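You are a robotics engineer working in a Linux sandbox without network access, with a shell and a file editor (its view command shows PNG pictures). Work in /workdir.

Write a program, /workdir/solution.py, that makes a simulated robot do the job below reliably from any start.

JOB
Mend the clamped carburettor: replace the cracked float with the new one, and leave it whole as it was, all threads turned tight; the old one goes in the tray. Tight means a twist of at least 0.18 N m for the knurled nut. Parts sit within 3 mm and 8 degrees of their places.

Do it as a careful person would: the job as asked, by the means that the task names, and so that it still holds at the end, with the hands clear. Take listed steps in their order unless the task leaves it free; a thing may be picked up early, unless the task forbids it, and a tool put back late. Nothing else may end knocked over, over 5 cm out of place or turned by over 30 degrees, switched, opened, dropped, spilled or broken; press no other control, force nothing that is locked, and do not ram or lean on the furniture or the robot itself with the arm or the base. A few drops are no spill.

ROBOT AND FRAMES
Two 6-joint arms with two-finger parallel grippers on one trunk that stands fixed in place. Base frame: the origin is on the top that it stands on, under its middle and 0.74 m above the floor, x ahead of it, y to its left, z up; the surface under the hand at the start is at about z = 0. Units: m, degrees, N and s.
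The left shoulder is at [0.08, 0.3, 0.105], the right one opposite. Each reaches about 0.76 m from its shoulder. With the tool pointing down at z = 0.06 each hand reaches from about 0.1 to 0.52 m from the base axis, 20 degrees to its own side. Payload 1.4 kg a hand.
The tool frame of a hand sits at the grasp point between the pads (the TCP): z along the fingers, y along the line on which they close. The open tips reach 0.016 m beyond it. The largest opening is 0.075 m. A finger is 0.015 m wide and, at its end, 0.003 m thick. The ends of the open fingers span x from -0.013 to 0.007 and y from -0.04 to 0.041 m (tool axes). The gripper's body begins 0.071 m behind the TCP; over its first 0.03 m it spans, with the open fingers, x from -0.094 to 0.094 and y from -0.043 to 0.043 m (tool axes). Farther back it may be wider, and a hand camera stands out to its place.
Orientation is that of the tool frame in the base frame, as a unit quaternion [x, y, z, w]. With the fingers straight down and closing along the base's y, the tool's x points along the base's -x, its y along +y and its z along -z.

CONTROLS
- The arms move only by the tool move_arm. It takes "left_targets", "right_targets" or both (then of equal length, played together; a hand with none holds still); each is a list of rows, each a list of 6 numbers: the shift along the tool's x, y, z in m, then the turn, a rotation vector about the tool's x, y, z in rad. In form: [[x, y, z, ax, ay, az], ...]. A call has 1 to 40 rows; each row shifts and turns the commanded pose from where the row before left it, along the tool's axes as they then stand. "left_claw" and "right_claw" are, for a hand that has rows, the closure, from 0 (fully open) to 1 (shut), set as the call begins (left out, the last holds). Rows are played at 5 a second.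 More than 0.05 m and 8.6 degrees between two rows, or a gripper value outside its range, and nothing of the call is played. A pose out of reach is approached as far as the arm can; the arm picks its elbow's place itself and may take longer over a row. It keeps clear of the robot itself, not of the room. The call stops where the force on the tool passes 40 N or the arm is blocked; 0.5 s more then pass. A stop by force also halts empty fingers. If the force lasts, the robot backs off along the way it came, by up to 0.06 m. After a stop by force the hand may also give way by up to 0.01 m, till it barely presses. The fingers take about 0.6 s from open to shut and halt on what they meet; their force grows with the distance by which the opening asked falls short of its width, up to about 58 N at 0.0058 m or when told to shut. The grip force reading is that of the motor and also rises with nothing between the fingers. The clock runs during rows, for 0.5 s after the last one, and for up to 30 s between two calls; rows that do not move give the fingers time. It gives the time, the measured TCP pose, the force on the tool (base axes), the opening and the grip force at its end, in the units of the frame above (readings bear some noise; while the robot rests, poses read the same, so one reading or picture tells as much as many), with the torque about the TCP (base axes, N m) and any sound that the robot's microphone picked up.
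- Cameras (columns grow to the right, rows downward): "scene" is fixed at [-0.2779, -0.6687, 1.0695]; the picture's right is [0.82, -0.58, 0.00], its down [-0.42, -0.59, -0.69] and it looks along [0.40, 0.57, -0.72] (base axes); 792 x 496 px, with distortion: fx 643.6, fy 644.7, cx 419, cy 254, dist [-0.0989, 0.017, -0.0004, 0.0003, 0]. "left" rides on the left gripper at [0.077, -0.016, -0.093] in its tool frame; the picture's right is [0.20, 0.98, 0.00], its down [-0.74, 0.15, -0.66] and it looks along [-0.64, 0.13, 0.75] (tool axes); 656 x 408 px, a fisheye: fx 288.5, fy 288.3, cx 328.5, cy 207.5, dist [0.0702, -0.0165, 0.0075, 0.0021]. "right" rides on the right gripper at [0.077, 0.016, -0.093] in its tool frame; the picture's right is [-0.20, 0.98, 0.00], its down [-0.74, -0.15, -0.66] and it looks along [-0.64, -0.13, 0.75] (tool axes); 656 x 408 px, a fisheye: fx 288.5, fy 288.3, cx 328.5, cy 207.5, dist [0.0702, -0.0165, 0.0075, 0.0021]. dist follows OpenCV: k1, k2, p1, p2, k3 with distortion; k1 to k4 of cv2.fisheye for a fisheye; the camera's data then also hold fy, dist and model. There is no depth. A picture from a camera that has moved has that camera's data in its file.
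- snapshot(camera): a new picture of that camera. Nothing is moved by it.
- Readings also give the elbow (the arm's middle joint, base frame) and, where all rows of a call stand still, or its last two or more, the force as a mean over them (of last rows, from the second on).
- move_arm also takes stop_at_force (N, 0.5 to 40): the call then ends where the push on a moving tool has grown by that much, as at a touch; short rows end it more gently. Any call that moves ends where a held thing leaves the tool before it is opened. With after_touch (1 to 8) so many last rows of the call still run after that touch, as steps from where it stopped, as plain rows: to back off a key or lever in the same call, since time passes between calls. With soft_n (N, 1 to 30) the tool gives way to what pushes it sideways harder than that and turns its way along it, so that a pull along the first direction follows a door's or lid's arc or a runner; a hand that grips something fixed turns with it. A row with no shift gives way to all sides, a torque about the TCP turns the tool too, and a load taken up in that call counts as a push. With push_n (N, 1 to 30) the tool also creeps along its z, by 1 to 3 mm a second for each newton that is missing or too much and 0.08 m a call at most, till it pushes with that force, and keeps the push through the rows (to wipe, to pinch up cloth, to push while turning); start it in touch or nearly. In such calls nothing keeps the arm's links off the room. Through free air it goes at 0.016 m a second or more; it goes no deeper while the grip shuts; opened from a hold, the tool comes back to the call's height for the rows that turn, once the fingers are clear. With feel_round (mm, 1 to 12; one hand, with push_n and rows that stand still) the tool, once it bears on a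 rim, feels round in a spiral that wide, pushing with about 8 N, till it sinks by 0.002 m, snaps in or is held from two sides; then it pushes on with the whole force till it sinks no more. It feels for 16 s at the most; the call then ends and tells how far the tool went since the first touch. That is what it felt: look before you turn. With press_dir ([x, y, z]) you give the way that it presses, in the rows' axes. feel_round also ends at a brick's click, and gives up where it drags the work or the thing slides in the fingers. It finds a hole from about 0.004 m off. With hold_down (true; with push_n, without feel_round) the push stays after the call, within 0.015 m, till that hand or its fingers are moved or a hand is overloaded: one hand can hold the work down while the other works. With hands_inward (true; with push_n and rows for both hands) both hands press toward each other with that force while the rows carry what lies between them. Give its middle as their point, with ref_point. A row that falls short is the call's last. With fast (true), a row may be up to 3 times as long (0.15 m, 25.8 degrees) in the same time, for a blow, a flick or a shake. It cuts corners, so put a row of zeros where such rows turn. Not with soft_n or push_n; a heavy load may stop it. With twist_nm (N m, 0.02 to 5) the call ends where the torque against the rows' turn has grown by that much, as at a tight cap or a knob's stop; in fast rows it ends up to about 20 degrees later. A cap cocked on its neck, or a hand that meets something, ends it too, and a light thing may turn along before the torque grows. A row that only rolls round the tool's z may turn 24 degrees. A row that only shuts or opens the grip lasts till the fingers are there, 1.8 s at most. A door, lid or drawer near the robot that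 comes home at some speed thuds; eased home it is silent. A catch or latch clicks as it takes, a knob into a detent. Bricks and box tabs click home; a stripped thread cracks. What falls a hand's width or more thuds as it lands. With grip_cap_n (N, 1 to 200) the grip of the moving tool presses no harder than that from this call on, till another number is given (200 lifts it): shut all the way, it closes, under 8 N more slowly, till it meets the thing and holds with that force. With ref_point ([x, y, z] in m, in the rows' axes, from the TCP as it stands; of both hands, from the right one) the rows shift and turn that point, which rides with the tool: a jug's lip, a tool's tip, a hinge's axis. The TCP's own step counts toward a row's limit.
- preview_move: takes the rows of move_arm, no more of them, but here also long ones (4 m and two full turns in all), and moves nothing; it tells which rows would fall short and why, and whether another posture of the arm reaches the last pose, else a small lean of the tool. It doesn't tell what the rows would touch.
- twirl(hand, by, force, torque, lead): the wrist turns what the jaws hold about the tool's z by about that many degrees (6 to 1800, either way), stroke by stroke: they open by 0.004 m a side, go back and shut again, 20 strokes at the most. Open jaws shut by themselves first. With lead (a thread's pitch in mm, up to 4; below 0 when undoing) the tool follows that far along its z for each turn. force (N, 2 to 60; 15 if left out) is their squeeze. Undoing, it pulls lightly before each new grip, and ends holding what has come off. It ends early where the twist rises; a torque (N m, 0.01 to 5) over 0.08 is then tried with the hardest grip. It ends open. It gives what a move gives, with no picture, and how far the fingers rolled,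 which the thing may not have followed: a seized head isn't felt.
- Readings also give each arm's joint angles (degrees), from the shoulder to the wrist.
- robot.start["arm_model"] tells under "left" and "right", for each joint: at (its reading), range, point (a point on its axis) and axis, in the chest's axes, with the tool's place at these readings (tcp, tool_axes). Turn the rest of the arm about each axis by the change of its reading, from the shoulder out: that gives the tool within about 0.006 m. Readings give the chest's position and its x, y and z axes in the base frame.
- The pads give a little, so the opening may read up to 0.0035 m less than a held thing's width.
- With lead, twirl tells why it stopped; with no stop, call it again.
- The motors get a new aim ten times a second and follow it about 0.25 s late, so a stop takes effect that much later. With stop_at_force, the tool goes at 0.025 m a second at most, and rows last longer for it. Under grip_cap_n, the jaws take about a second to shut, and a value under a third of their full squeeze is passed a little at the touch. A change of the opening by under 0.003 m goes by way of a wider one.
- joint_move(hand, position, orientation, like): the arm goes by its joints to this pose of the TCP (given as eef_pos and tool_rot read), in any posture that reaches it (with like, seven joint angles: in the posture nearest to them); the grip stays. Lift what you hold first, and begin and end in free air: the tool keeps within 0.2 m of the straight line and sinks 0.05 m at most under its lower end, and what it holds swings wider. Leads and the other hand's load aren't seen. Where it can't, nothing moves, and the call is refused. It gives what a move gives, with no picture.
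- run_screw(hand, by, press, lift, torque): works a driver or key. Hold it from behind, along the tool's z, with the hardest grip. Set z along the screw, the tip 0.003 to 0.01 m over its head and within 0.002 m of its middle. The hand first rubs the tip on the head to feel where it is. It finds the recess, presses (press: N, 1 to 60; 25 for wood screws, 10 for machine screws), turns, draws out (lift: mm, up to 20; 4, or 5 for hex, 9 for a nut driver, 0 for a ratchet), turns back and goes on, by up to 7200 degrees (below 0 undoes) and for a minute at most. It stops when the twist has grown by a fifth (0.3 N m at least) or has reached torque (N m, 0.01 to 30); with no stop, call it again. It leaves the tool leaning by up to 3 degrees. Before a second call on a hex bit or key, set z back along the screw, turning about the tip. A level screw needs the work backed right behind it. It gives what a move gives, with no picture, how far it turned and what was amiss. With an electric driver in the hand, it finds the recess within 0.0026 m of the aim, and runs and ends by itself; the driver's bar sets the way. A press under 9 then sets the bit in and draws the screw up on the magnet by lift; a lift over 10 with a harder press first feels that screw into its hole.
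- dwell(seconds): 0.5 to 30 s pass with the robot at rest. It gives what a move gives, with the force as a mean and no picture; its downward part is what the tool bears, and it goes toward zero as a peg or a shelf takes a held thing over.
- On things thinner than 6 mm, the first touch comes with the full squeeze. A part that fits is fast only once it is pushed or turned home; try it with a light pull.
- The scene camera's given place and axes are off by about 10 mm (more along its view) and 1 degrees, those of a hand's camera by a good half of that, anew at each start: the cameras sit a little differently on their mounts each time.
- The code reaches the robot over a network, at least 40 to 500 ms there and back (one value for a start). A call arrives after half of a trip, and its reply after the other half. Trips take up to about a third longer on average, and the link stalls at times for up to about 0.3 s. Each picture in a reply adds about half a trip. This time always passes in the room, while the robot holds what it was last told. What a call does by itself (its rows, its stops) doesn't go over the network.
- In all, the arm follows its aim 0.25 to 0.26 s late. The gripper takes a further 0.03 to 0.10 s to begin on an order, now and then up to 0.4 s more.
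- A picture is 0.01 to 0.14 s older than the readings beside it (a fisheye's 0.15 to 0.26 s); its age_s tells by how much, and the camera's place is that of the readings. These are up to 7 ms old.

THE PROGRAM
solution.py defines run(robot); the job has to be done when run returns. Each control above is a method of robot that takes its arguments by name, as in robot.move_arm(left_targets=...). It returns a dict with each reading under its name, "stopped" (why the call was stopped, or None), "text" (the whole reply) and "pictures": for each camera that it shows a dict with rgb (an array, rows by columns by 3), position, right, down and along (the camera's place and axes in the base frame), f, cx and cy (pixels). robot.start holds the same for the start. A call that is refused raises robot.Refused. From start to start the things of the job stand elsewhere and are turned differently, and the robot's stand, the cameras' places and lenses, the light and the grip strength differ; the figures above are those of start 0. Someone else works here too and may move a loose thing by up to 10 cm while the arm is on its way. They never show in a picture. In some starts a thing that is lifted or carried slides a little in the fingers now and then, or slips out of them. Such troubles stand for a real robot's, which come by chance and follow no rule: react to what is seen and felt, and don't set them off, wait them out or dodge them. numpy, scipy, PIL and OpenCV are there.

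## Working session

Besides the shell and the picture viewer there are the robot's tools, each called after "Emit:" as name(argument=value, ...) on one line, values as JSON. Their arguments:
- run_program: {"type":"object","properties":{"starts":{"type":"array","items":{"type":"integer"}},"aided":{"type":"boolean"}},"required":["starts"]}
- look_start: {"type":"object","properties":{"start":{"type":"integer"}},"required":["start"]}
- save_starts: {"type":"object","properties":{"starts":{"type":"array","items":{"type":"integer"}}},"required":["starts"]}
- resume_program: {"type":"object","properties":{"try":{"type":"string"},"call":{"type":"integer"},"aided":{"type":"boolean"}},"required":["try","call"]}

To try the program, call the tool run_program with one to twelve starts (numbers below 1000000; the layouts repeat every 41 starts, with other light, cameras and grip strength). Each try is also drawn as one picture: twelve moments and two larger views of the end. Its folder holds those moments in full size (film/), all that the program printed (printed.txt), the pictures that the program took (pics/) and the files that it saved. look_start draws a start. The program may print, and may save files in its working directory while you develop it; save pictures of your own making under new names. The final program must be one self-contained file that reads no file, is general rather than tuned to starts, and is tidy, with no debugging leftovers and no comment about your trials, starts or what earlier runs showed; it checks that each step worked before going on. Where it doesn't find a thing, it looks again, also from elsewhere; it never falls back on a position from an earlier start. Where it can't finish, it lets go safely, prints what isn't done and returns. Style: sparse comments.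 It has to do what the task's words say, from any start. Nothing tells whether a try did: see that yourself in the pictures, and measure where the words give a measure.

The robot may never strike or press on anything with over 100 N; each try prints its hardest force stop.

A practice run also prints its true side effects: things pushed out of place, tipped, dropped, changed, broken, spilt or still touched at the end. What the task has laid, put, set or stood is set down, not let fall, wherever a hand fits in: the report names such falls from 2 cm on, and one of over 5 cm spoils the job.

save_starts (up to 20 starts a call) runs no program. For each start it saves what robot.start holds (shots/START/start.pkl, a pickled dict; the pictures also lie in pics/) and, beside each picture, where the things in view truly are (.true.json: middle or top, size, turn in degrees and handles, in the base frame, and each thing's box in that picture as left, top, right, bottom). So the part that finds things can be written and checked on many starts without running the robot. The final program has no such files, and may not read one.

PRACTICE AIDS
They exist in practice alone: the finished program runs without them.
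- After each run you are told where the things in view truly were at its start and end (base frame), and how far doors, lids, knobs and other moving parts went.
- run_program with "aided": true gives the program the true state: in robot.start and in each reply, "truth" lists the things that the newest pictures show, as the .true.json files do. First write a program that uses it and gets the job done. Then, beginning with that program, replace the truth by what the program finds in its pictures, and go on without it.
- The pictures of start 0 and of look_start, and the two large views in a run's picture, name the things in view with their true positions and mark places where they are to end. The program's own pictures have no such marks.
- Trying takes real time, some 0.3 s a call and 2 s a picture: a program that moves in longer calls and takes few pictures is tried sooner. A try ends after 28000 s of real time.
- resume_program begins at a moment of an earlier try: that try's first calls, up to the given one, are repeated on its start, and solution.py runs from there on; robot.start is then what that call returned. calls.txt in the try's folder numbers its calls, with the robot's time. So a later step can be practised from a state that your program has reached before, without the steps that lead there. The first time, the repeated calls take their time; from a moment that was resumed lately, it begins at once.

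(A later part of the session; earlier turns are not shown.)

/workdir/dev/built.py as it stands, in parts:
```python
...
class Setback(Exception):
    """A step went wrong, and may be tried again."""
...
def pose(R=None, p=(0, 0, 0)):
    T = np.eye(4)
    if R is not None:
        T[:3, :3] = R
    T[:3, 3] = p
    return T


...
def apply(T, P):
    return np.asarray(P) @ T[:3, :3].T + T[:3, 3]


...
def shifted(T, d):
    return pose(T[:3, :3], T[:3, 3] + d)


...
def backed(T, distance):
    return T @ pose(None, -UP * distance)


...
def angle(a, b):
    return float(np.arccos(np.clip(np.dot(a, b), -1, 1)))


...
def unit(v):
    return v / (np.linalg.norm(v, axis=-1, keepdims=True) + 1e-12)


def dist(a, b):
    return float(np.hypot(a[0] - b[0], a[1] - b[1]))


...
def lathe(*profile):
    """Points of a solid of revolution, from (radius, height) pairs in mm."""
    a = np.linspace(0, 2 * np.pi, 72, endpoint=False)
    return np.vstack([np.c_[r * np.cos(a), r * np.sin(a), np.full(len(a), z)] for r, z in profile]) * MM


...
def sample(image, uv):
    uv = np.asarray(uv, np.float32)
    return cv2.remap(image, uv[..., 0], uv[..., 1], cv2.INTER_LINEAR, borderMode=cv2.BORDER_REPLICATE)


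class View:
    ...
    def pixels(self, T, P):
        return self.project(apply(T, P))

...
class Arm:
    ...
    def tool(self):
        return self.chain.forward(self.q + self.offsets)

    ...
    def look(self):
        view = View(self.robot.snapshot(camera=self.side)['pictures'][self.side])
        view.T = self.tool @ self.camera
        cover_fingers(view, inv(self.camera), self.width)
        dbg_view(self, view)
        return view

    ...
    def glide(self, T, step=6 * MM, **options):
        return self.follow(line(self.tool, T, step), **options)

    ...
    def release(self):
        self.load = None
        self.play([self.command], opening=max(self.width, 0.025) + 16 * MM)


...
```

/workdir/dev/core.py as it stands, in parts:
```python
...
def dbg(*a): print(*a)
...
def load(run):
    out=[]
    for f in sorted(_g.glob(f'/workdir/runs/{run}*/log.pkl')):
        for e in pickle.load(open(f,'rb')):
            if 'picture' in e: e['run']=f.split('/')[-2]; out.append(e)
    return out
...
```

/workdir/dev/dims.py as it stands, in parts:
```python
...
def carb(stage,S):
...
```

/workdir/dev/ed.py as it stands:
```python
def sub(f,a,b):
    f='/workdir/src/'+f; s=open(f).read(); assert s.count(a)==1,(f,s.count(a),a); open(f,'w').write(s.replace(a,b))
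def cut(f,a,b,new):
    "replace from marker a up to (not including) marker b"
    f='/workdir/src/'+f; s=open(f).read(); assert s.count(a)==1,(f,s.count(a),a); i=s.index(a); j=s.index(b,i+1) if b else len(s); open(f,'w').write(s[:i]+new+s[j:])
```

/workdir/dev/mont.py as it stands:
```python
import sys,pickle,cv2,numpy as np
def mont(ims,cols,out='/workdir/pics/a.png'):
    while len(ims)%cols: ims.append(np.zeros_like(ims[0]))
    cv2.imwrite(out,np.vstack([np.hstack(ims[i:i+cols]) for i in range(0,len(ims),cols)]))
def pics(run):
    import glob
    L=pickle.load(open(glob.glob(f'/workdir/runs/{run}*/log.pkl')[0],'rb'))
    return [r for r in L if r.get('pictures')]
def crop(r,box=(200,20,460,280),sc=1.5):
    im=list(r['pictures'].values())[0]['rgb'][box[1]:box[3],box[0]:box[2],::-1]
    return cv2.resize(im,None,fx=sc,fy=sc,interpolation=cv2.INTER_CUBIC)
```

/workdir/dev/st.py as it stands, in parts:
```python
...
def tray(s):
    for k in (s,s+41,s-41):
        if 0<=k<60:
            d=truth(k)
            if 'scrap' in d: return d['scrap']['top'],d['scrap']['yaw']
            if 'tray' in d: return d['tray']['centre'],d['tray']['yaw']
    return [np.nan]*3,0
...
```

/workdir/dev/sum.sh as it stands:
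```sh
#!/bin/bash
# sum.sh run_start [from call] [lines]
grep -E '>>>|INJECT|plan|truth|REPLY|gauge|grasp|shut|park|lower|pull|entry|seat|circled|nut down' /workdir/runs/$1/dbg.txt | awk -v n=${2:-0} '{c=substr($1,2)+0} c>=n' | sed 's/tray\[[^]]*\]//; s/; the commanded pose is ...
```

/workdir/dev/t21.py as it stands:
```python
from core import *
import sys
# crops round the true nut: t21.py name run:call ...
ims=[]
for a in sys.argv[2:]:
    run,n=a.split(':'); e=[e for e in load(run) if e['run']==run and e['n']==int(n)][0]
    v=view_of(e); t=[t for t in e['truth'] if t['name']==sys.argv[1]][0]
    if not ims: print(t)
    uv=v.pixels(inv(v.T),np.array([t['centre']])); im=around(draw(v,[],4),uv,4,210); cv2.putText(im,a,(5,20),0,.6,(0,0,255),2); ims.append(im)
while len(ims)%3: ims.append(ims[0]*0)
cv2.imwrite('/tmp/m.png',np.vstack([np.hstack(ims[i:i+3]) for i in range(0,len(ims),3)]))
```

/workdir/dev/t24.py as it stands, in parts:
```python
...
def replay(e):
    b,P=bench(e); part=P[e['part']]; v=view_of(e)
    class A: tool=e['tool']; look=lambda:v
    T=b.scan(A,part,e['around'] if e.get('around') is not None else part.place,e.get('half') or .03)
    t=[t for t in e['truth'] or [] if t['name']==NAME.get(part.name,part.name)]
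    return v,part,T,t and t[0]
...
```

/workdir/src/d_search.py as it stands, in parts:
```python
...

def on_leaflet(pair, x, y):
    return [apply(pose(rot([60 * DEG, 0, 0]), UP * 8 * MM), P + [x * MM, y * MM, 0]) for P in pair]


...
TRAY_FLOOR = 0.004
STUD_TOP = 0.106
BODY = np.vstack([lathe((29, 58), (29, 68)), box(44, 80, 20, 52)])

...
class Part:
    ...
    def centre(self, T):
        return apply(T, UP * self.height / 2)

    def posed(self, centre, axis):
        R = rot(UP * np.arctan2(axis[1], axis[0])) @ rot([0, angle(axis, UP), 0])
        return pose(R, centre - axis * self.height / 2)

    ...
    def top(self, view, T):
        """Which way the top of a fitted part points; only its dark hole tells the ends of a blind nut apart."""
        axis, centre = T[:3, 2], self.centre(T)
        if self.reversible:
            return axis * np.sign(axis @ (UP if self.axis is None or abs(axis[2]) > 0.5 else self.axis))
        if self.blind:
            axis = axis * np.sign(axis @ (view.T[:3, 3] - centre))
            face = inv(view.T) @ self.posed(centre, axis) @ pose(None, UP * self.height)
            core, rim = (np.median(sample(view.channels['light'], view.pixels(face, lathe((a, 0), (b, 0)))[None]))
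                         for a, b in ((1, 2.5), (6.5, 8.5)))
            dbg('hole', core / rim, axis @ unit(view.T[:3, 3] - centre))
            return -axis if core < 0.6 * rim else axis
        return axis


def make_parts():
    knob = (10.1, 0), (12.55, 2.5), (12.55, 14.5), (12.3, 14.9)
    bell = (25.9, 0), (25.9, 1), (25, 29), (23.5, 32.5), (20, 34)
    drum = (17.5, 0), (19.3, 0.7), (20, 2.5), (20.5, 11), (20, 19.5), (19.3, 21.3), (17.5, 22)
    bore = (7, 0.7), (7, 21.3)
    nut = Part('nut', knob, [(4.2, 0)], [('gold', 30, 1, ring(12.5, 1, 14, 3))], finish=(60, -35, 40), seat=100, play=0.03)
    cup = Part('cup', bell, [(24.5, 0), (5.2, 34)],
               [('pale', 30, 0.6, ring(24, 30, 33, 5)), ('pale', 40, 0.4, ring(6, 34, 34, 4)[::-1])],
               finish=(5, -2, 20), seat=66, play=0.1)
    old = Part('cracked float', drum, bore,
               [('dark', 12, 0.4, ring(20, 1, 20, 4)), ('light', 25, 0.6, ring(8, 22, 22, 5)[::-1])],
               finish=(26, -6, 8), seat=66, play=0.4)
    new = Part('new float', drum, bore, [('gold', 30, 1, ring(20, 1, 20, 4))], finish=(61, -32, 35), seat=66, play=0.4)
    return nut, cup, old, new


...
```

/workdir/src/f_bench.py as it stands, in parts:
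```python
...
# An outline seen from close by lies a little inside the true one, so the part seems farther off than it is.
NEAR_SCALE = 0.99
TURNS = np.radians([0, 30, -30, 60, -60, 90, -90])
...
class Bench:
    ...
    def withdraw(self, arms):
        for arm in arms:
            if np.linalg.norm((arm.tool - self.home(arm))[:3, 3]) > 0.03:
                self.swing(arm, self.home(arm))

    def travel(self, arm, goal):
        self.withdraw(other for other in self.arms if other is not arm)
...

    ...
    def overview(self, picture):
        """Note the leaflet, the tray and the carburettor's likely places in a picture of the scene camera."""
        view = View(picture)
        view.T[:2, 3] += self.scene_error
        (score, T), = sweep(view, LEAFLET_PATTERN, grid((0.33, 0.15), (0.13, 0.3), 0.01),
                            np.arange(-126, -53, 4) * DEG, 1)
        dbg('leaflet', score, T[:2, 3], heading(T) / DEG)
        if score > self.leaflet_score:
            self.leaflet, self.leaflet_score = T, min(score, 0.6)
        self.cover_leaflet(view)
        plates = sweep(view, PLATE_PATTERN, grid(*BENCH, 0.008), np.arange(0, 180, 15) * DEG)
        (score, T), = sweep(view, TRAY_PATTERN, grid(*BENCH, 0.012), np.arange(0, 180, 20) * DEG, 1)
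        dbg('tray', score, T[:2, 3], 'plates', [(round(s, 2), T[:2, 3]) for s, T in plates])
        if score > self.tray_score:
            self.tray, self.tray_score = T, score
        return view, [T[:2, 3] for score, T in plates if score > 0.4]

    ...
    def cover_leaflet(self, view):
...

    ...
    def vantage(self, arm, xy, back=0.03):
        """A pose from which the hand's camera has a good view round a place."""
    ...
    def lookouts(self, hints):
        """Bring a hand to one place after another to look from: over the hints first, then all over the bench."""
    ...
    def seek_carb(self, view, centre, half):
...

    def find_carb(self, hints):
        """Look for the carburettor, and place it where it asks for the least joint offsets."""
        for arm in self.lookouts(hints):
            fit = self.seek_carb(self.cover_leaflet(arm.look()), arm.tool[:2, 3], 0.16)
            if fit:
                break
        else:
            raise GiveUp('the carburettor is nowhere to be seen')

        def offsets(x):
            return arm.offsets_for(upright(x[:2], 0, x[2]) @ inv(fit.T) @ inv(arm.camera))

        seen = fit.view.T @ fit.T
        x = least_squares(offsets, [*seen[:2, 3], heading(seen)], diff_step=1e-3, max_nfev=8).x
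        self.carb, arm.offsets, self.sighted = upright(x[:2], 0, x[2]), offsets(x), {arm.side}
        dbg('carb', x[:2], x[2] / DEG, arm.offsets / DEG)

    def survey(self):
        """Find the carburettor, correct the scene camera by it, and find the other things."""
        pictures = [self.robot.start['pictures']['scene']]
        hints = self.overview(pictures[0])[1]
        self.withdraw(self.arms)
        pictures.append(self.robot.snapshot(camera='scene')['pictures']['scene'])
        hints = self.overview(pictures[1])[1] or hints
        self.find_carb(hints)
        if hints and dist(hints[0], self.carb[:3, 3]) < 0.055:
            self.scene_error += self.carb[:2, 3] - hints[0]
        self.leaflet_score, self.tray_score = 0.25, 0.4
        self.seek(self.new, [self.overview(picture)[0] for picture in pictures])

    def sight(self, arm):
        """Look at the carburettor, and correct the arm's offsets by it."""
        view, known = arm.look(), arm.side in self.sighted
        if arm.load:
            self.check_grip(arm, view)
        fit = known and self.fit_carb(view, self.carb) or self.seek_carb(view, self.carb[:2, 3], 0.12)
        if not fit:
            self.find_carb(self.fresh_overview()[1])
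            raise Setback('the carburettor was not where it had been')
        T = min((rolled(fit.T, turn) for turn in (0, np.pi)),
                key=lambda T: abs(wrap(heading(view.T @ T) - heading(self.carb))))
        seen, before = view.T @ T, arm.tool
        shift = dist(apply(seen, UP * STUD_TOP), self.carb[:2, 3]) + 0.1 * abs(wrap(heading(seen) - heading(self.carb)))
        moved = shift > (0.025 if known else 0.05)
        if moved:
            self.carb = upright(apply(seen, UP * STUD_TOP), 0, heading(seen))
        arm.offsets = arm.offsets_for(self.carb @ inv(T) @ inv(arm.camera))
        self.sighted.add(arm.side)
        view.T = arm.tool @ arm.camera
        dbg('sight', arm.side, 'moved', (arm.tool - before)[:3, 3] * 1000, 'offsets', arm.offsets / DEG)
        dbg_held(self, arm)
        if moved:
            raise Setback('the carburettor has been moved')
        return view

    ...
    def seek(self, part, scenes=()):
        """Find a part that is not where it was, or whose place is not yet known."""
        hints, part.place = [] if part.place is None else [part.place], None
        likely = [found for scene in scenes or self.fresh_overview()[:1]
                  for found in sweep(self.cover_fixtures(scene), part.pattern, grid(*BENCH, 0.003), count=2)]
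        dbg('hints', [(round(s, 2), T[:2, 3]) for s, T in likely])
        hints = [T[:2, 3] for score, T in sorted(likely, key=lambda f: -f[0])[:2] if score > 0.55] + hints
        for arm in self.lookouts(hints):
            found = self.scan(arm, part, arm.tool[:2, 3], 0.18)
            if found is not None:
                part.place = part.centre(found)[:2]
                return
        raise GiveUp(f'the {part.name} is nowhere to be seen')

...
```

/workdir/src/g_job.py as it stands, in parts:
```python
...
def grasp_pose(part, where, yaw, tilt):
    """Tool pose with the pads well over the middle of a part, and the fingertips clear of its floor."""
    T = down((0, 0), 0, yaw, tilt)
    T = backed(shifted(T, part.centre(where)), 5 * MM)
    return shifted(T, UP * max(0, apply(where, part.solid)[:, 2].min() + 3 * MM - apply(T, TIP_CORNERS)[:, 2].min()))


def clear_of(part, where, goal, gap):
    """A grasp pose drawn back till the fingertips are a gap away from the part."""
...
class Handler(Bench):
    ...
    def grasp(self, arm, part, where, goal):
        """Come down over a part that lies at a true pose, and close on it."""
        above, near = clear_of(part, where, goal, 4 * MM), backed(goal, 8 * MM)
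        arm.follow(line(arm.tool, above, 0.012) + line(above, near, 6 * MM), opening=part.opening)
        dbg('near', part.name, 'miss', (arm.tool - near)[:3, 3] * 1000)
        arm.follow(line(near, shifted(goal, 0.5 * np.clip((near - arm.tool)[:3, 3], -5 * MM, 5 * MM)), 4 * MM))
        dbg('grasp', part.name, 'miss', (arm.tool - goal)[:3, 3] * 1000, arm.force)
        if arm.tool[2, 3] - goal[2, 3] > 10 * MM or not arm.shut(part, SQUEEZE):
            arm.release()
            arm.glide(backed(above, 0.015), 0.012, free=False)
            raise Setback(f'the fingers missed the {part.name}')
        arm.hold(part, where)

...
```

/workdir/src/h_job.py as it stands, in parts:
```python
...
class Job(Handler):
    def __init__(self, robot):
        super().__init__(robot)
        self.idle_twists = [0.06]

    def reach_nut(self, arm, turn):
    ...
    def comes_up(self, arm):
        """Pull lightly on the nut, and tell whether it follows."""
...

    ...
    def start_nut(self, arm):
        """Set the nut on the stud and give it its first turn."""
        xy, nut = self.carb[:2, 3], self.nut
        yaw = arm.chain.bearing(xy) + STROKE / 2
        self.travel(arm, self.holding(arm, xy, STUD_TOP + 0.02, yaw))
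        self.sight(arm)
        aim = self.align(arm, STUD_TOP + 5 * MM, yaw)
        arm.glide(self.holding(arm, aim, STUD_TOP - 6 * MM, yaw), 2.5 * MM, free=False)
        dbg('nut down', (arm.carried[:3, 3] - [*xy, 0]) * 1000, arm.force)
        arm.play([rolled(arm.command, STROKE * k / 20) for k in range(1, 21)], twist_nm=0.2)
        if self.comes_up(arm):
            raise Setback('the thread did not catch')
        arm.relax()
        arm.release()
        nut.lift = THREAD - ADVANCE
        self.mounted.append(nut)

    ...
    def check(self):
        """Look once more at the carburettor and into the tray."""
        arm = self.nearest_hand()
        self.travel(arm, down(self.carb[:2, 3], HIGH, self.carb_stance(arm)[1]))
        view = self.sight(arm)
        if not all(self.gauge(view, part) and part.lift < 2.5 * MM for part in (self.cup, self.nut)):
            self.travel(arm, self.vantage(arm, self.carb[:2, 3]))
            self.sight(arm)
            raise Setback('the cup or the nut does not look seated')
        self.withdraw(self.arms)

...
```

View /tmp/m.png

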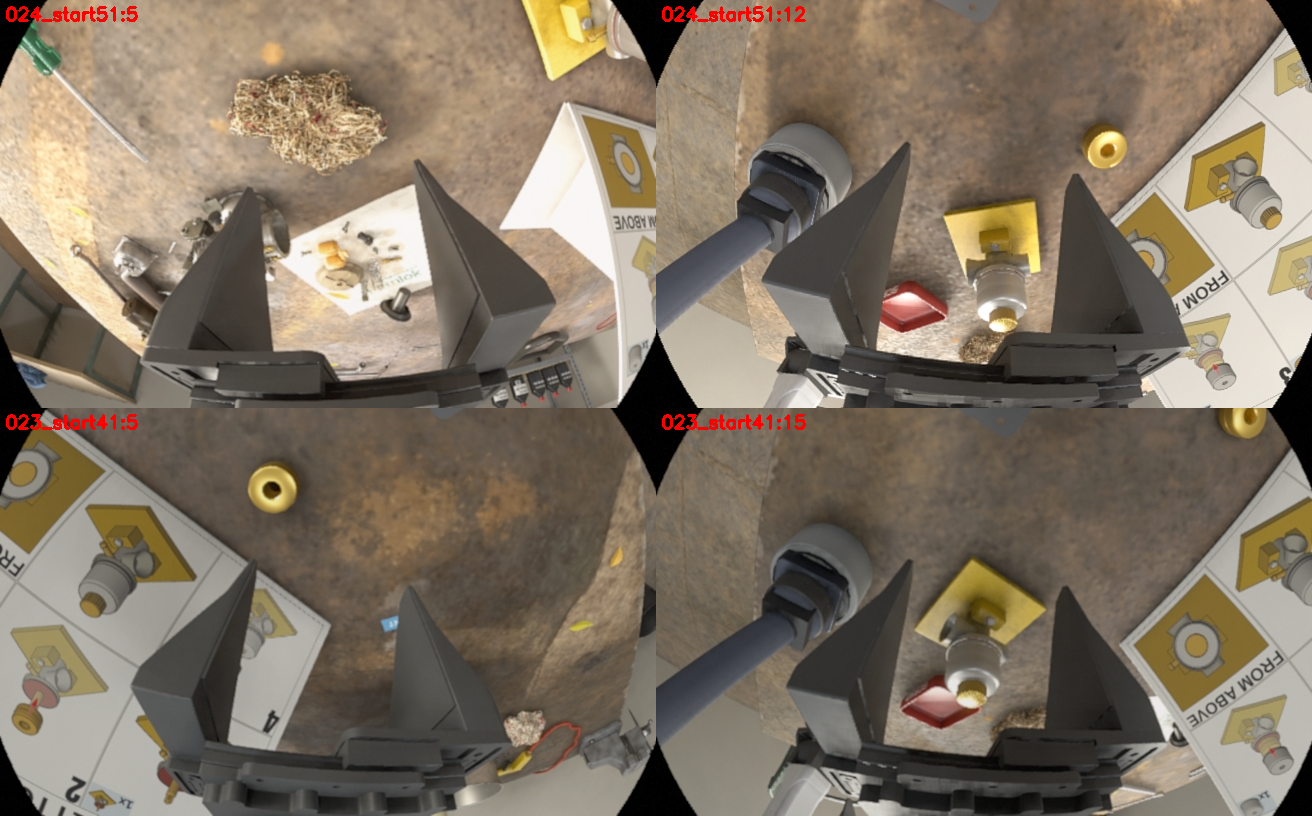

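```bash
cd /workdir/dev; python - <<'EOF'
from ed import *
sub('f_bench.py',"return view, [T[:2, 3] for score, T in plates if score > 0.4]","return view, plates")
sub('f_bench.py','''    def find_carb(self, hints):
        """Look for the carburettor, and place it where it asks for the least joint offsets."""
        for arm in self.lookouts(hints):
            fit = self.seek_carb(self.cover_leaflet(arm.look()), arm.tool[:2, 3], 0.16)
            if fit:
''','''    def find_carb(self, plates):
        """Look for the carburettor, and place it where, seen from above, it asks for the least joint offsets."""
        for arm in self.lookouts(likeliest(plates, 0.45)):
            fit = self.seek_carb(self.cover_leaflet(arm.look()), arm.tool[:2, 3], 0.16)
            if fit and dist(arm.tool[:3, 3], (fit.view.T @ fit.T)[:3, 3]) > 0.065:
                self.travel(arm, self.vantage(arm, (fit.view.T @ fit.T)[:2, 3]))
                fit = self.seek_carb(self.cover_leaflet(arm.look()), arm.tool[:2, 3], 0.16)
            if fit:
''')
sub('f_bench.py','''        hints = self.overview(pictures[0])[1]
        self.withdraw(self.arms)
        pictures.append(self.robot.snapshot(camera='scene')['pictures']['scene'])
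        hints = self.overview(pictures[1])[1] or hints
        self.find_carb(hints)
        if hints and dist(hints[0], self.carb[:3, 3]) < 0.055:
            self.scene_error += self.carb[:2, 3] - hints[0]
''','''        plates = self.overview(pictures[0])[1]
        self.withdraw(self.arms)
        pictures.append(self.robot.snapshot(camera='scene')['pictures']['scene'])
        plates += self.overview(pictures[1])[1]
        self.find_carb(plates)
        for xy in likeliest(plates, 0.6)[:1]:
            if dist(xy, self.carb[:3, 3]) < 0.06:
                self.scene_error += self.carb[:2, 3] - xy
''')
sub('f_bench.py',"moved = shift > (0.025 if known else 0.05)","moved = shift > (0.025 if known else 0.075)")
sub('f_bench.py','''        hints = [T[:2, 3] for score, T in sorted(likely, key=lambda f: -f[0])[:2] if score > 0.55] + hints
        for arm in self.lookouts(hints):''','''        for arm in self.lookouts(likeliest(likely, 0.55) + hints):''')
sub('d_search.py','''def on_leaflet(''','''def likeliest(found, least):
    """The places of the best two distinct finds with more than some score."""
    places = []
    for score, T in sorted(found, key=lambda f: -f[0]):
        if score > least and all(dist(T[:3, 3], xy) > 0.05 for xy in places):
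            places.append(T[:2, 3])
    return places[:2]


def on_leaflet(''')
sub('g_job.py','''    T = backed(shifted(T, part.centre(where)), 5 * MM)
    return shifted(T, UP * max(0, apply(where, part.solid)[:, 2].min() + 3 * MM - apply(T, TIP_CORNERS)[:, 2].min()))
''','''    T = backed(shifted(T, part.centre(where)), 5 * MM)
    floor = apply(where, part.solid)[:, 2].min()
    lowest = max(floor + 3 * MM, GASKET + 7 * MM if floor > GASKET / 2 else -1)
    return shifted(T, UP * max(0, lowest - apply(T, TIP_CORNERS)[:, 2].min()))
''')
sub('d_search.py','STUD_TOP = 0.106\n','GASKET = 0.066\nSTUD_TOP = 0.106\n')
EOF
python t23.py 023 024 | cut -c1-150; grep -h "HELD ERR" ../runs/02[34]*/dbg.txt | python -c "
import sys,re,numpy as np
np.set_printoptions(precision=2,suppress=True)
D={}
for l in sys.stdin:
    m=re.search(r'HELD ERR (.*) tool axes \[(.*)\]',l); D.setdefault(m[1],[]).append([float(x) for x in m[2].split()])
for k,v in D.items():
    v=np.array(v); print(k,len(v),'med',np.median(v,0),'mad',1.48*np.median(abs(v-np.median(v,0)),0),'p90',np.percentile(abs(v-np.median(v,0)),90,0))
"; cd ..; dev/sum.sh 024_start50 154 200 | grep -v -E 'truth|shut' | head -50
```

```text
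023_start42 173 CAUGHT off 0.6 tool [ 0.47 -0.43] ecc 0.2 min 0.4 tilt 2 z 106.62 F 6.2
023_start44 194 CAUGHT off 0.5 tool [-0.35  0.39] ecc 1.4 min 0.3 tilt 2 z 107.1 F 5.6
024_start43 178 CAUGHT off 0.4 tool [ 0.31 -0.18] ecc 0.8 min 0.3 tilt 0 z 105.7 F 4.8
024_start47 169 CAUGHT off 1.6 tool [ 1.45 -0.65] ecc 1.3 min 1.6 tilt 2 z 105.97 F 4.8
024_start48 201 CAUGHT off 0.6 tool [-0.5  -0.42] ecc 0.3 min 0.4 tilt 2 z 107.59 F 4.3
024_start49 172 CAUGHT off 1.0 tool [ 0.97 -0.29] ecc 1.3 min 1.0 tilt 2 z 106.61 F 2.3
024_start50 243 CAUGHT off 1.5 tool [1.49 0.14] ecc 0.1 min 1.5 tilt 0 z 99.08 F 1.2
024_start51 181 CAUGHT off 1.6 tool [-0.89 -1.36] ecc 2.4 min 1.1 tilt 1 z 106.42 F 4.5
nut 20 med [ 0.3  -0.2  -1.54] mad [0.9  0.47 0.81] p90 [1.6  0.89 2.22]
cup 31 med [-0.52 -0.07 -0.42] mad [0.49 0.5  0.61] p90 [0.87 0.67 1.18]
cracked float 5 med [ 0.33  0.05 -0.32] mad [0.46 0.49 0.77] p90 [0.69 0.68 0.54]
new float 12 med [ 0.1   0.1  -1.31] mad [0.41 0.27 0.44] p90 [1.   0.51 1.07]
[154 336] REPLY move_arm stopped in row 13 (right hand): the held thing left the tool {} widths 0.075 0.006
[154 336] >>> Trying again: the nut slipped from the fingers.
[159 341] plan nut 123.863 -20.0 [ 0.  0. -1.]
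[163 352] grasp nut miss [0.71 0.93 1.71] [ 0.1 -1.3  1.1]
[164 355] park nut [0.16 0.08] 165.256 pitch 160.032
[168 368] lower -0.009 height 5.478 [-1.2 -0.1  4.5]
[173 376] plan nut 75.688 38.0 [-0.  0. -1.]
[177 385] grasp nut miss [ 0.98 -1.    0.38] [ 0.2 -0.3 -0.5]
[178 387] park nut [0.16 0.08] 165.256 pitch -142.096
[182 400] lower -0.009 height 3.409 [-0.8  1.4  3.5]
[187 409] plan nut -15.472 38.0 [-0.96  0.27 -0.01]
[191 421] grasp nut miss [0.52 0.98 2.03] [-0.5 -1.9 -0.4]
[192 424] park nut [0.16 0.08] -14.744 pitch -52.038
[196 438] lower -0.009 height 4.435 [ 1.7 -0.4  4.7]
[201 447] plan nut 74.148 38.0 [-0. -0. -1.]
[205 456] grasp nut miss [-0.85  0.25 -0.63] [-1.1  0.2 -0.6]
[206 458] park nut [0.16 0.08] -14.744 pitch -142.093
[210 470] lower -0.009 height 2.583 [-1.  -1.2  2.1]
[215 479] plan nut -15.227 38.0 [-0.96  0.26 -0.01]
[219 490] grasp nut miss [-0.3   1.31  1.25] [-0.2  0.2  0.7]
[220 494] park nut [0.16 0.08] -14.744 pitch -51.853
[224 508] lower -0.009 height 6.13 [1.4 0.6 3.2]
[229 518] plan nut 75.401 0.0 [ 0. -0.  1.]
[233 526] grasp nut miss [ 0.28 -0.35  1.58] [-0.7 -1.9 -0.4]
[241 544] #### INJECT nut [ 247.9 -123.8  120.7] carb [ 245.18 -122.36] width 0.025
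[241 544] nut down [ 1.91 -1.2  99.08] [0.6 2.  1.2]
[243 550] pull 0.382 [-2.   1.5 -8.7]
[249 562] gauge nut 0.928 83 [ 0.01 -0.    5.28] 0.928
[282 656] REPLY move_arm stopped in row 3 (right hand): the torque grew by the amount asked {} widths 0.075 0.025
[287 662] gauge nut 0.833 84 [-0.01  0.   -0.12] 0.833
[301 682] >>> The nut took a twist of 0.37 N m.
[303 685] gauge cup 0.866 149 [-0.02  0.07  0.5 ] 0.803
[303 685] gauge nut 0.819 83 [ 0.   0.  -0.4] 0.819
[304 690] >>> FINISHED
```

```bash
cd /workdir; grep -E 'truth|hole|plan|park|lower' runs/024_start50/dbg.txt | awk '{c=substr($1,2)+0} c>=177 && c<=231' | sed -E 's/(new|float|crack|tray)\[[^]]*\] ?//g' | cut -c1-120; cd dev; python t21.py 'knurled nut' 024_start50:187 024_start50:189 024_start50:194 024_start50:215 024_start50:217 024_start50:222 >/dev/null
```

```text
[178 387] park nut [0.16 0.08] 165.256 pitch -142.096
[180 390]   truth knurl[159, 86, 119]T150 
[182 400] lower -0.009 height 3.409 [-0.8  1.4  3.5]
[187 409]   truth knurl[151, 87, -3]T90 
[187 409] hole 1.132 0.007
[187 409] plan nut -15.472 38.0 [-0.96  0.27 -0.01]
[189 416]   truth knurl[151, 87, -3]T90 
[189 416] hole 0.616 0.886
[192 424] park nut [0.16 0.08] -14.744 pitch -52.038
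[194 429]   truth knurl[157, 84, 121]T121
[196 438] lower -0.009 height 4.435 [ 1.7 -0.4  4.7]
[201 447]   truth knurl[163, 83, 0]T180 
[201 447] hole 0.265 0.851
[201 447] plan nut 74.148 38.0 [-0. -0. -1.]
[203 451]   truth knurl[163, 83, 0]T180 
[203 451] hole 0.32 0.458
[206 458] park nut [0.16 0.08] -14.744 pitch -142.093
[208 461]   truth knurl[155, 87, 123]T150
[210 470] lower -0.009 height 2.583 [-1.  -1.2  2.1]
[215 479]   truth knurl[161, 85, -2]T90 
[215 479] hole 1.033 0.072
[215 479] plan nut -15.227 38.0 [-0.96  0.26 -0.01]
[217 485]   truth knurl[161, 85, -2]T90 
[217 485] hole 1.018 0.94
[220 494] park nut [0.16 0.08] -14.744 pitch -51.853
[222 499]   truth knurl[157, 85, 118]T62 
[224 508] lower -0.009 height 6.13 [1.4 0.6 3.2]
[229 518]   truth knurl[154, 85, 0] 
[229 518] hole 0.979 0.852
[229 518] plan nut 75.401 0.0 [ 0. -0.  1.]
[231 522]   truth knurl[154, 85, 0] 
[231 522] hole 0.936 0.868
```

View /tmp/m.png

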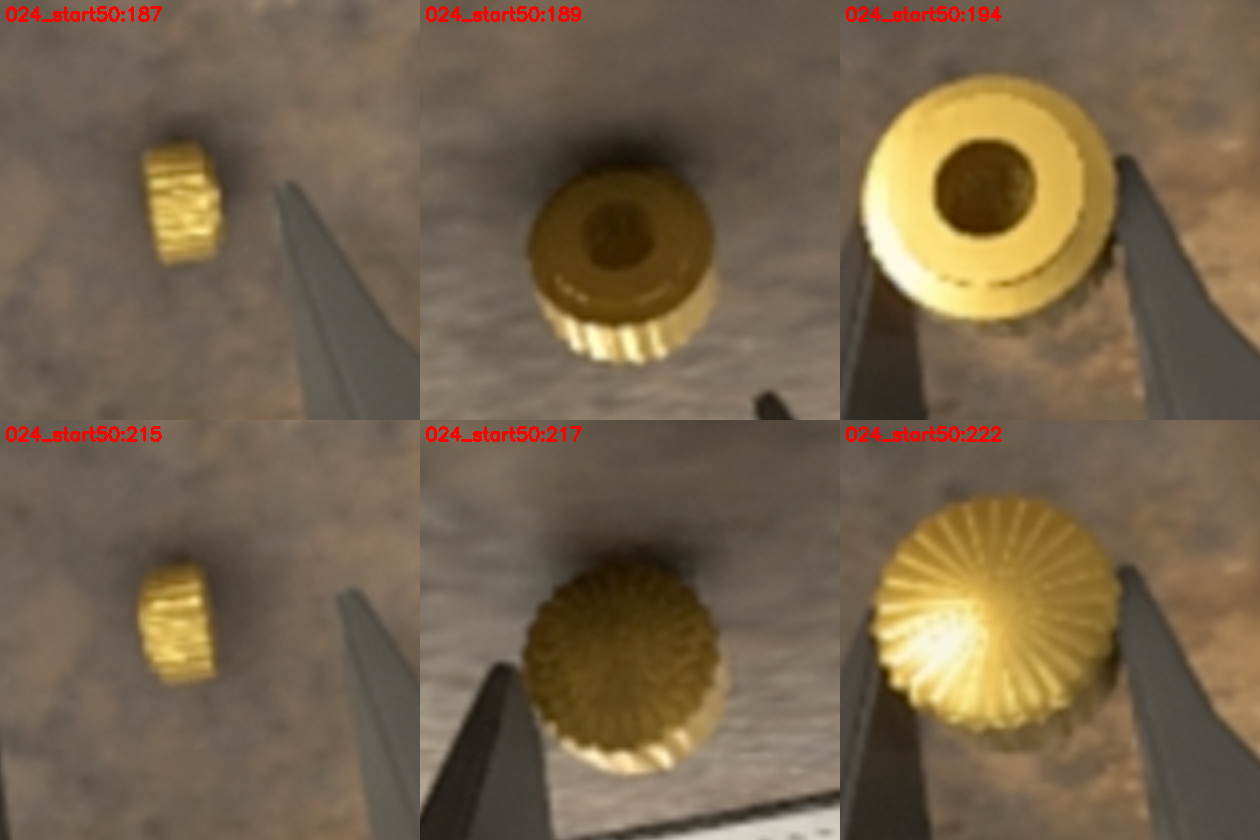

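```bash
cd /workdir/dev; python - <<'EOF'
from ed import *
cut('d_search.py','''        if self.reversible:
            return axis * np.sign''','def make_parts','''        facing = axis @ unit(view.T[:3, 3] - centre)
        if self.blind and abs(facing) > 0.3:
            face = inv(view.T) @ self.posed(centre, axis * np.sign(facing)) @ pose(None, UP * self.height)
            core, rim = (sample(view.channels['light'], view.pixels(face, lathe((r, 0)))[None]) for r in (2.6, 5.8))
            dbg('hole', np.median(core / rim), abs(facing))
            return axis * np.sign(facing) * (-1 if np.median(core / rim) < 0.78 else 1)
        if self.blind or self.reversible:
            return axis * np.sign(axis @ (UP if self.axis is None or abs(axis[2]) > 0.5 else self.axis) or 1)
        return axis


''')
sub('f_bench.py','NEAR_SCALE = 0.99','NEAR_SCALE = 0.993')
EOF
cat > t26.py <<'EOF'
from t24 import *
from multiprocessing import Pool
import core,t24
got=[]
def one(e):
    got.clear(); t=[t for t in e['truth'] or [] if t['name']=='knurled nut']
    if not t: return
    e['fallen']['nut']=(True,None); e['around']=np.array(t[0]['centre'][:2]); e['half']=.04
    v,part,T,t=replay(e)
    return e['run'][-2:],e['n'],t['tilt'],T is not None and round(np.degrees(angle(T[:3,2],UP))),got and np.round(got[-1],2)
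core.dbg=t24.dbg=lambda *a: got.append(a[1:]) if a[0]=='hole' else None
E=[e for r in ('021','023_start4[1246]','024') for e in load(r) if e['kind']=='hand' and e.get('part')=='nut' and e['caller'] in('scan','pick','spot') and 'fallen' in e and (e['caller2']!='seek')]
with Pool(2) as p: R=[r for r in p.map(one,E) if r]
for tilt in (0,180):
    A=[r for r in R if abs(r[2]-tilt)<5]; print(tilt,len(A),sorted(float(r[4][0]) for r in A if len(r[4])))
    print('  wrong',[r for r in A if r[3] is False or abs(r[3]-tilt)>10])
for r in R:
    if 5<r[2]<175: print(r)
EOF
time python t26.py
```

```text
0 47 [0.7, 0.81, 0.81, 0.84, 0.85, 0.86, 0.88, 0.88, 0.89, 0.89, 0.9, 0.92, 0.93, 0.93, 0.93, 0.94, 0.95, 0.95, 0.95, 0.96, 0.96, 0.96, 0.97, 0.98, 0.98, 0.98, 0.99, 1.0, 1.01, 1.01, 1.01, 1.02, 1.02, 1.03, 1.03, 1.03, 1.03, 1.03, 1.04, 1.04, 1.05, 1.05, 1.05, 1.06, 1.09, 1.16, 1.17]
  wrong [('44', 95, 0, 180, array([0.7 , 0.87]))]Traceback (most recent call last):
  File "/workdir/dev/t26.py", line 15, in <module>
    A=[r for r in R if abs(r[2]-tilt)<5]; print(tilt,len(A),sorted(float(r[4][0]) for r in A if len(r[4])))
                                                            ~~~~~~^^^^^^^^^^^^^^^^^^^^^^^^^^^^^^^^^^^^^^^^
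  File "/workdir/dev/t26.py", line 15, in <genexpr>
    A=[r for r in R if abs(r[2]-tilt)<5]; print(tilt,len(A),sorted(float(r[4][0]) for r in A if len(r[4])))
                                                                   ~~~~~^^^^^^^^^
TypeError: float() argument must be a string or a real number, not 'tuple'

real	0m29.684s
user	0m55.704s
sys	0m1.212s
```

```bash
cd /workdir/dev; cat > t26.py <<'EOF'
from t24 import *
from multiprocessing import Pool
import core,t24
def one(e):
    t=[t for t in e['truth'] or [] if t['name']=='knurled nut']
    if not t: return
    e['fallen']['nut']=(True,None); e['around']=np.array(t[0]['centre'][:2]); e['half']=.04
    v,part,T,t=replay(e)
    if T is None: return
    axis,centre=T[:3,2],part.centre(T); facing=axis@unit(v.T[:3,3]-centre)
    if abs(facing)<.3: return
    face=inv(v.T)@part.posed(centre,axis*np.sign(facing))@pose(None,UP*part.height)
    S={r:sample(v.channels['light'],v.pixels(face,lathe((r,0)))[None])[0] for r in (1.5,2.6,3.2,5.2,5.8,7.5)}
    q=S[2.6]/S[5.8]; q2=S[3.2]/S[5.2]
    return e['run'][-2:],e['n'],t['tilt'],round(abs(facing),2),round(np.linalg.norm(face[:3,3]),2),np.r_[np.percentile(q,[50,75,90]),np.percentile(q2,[50,75]),np.median(S[1.5]/S[2.6]),np.median(S[5.8]/S[7.5])]
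core.dbg=t24.dbg=lambda *a: None
E=[e for r in ('021','023_start4[1246]','024') for e in load(r) if e['kind']=='hand' and e.get('part')=='nut' and e['caller'] in('scan','pick','spot') and 'fallen' in e and (e['caller2']!='seek')]
with Pool(2) as p: R=[r for r in p.map(one,E) if r]
A=np.array([r[5] for r in R if r[2]<5]); print('top',len(A)); print(np.sort(A,0)[:4])
for r in R:
    if r[2]>5: print(*r)
EOF
time python t26.py
```

```text
top 47
[[0.7  0.88 0.93 0.8  0.91 0.91 0.86]
 [0.81 0.89 0.95 0.85 0.94 0.94 0.86]
 [0.81 0.91 0.98 0.86 0.94 0.95 0.86]
 [0.84 0.93 0.98 0.89 0.94 0.97 0.87]]
44 60 180 0.95 0.25 [0.27 0.3  0.35 0.34 0.5  0.99 0.81]
44 62 180 0.86 0.14 [0.66 0.75 0.84 0.7  0.86 0.91 0.99]
44 64 180 0.98 0.15 [0.19 0.23 0.25 0.3  0.39 0.94 0.95]
44 79 90 0.5 0.16 [0.87 0.96 1.05 0.92 0.99 1.08 0.91]
46 63 180 0.94 0.24 [0.18 0.2  0.2  0.24 0.26 1.17 0.92]
46 65 180 0.69 0.18 [0.41 0.58 0.73 0.61 0.84 0.86 0.98]
46 77 180 0.94 0.24 [0.17 0.2  0.23 0.25 0.28 0.97 0.93]
46 79 180 0.98 0.17 [0.11 0.11 0.12 0.15 0.17 0.97 0.94]
46 94 180 0.68 0.35 [0.29 0.39 0.44 0.43 0.54 0.75 0.9 ]
46 132 180 0.86 0.18 [0.38 0.51 0.55 0.46 0.71 0.91 0.98]
46 147 90 0.48 0.17 [0.65 0.78 0.84 0.74 0.85 0.87 0.93]
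50 159 180 0.93 0.24 [0.17 0.22 0.23 0.24 0.29 0.98 0.92]
50 161 180 0.99 0.16 [0.11 0.12 0.14 0.18 0.23 0.91 0.97]
50 173 180 0.85 0.26 [0.33 0.36 0.41 0.4  0.5  1.03 0.92]
50 175 180 0.44 0.16 [0.58 0.68 0.76 0.73 0.84 0.87 0.99]
50 189 90 0.89 0.16 [0.62 0.81 0.85 0.69 0.9  1.   0.98]
50 201 180 0.85 0.26 [0.27 0.39 0.49 0.39 0.51 0.99 0.91]
50 203 180 0.46 0.16 [0.62 0.75 0.88 0.79 0.88 0.8  1.  ]
50 217 90 0.94 0.15 [1.02 1.17 1.25 1.03 1.13 0.97 1.05]
real	0m28.945s
user	0m54.796s
sys	0m1.093s
```

```bash
cd /workdir/dev; python - <<'EOF'
from ed import *
sub('d_search.py','''            dbg('hole', np.median(core / rim), abs(facing))
            return axis * np.sign(facing) * (-1 if np.median(core / rim) < 0.78 else 1)''','''            dbg('hole', np.percentile(core / (rim + 1), 75), abs(facing))
            return axis * np.sign(facing) * (-1 if np.percentile(core / (rim + 1), 75) < 0.84 else 1)''')
sub('h_job.py','"""Look once more at the carburettor and into the tray."""','"""Look once more at the carburettor, and take the hands away."""')
sub('h_job.py','''        self.idle_twists = [0.06]
''','''        self.idle_twists, self.false_starts = [0.06], 0
''')
sub('h_job.py','''        if self.comes_up(arm):
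            raise Setback('the thread did not catch')''','''        if self.comes_up(arm):
            self.false_starts += 1
            if self.false_starts % 2 == 0:
                nut.fallen = True
            raise Setback('the thread did not catch')''')
sub('g_job.py','''            arm.release()
            arm.glide(backed(above''','''            arm.snags.append(goal)
            arm.release()
            arm.glide(backed(above''')
EOF
cd ..; cat runs/0[12]*/dbg.txt | grep -o "'heard': '[^']*'" | sort | uniq -c; dev/build.sh '' ''
```

```text
     14 'heard': 'thud'
```

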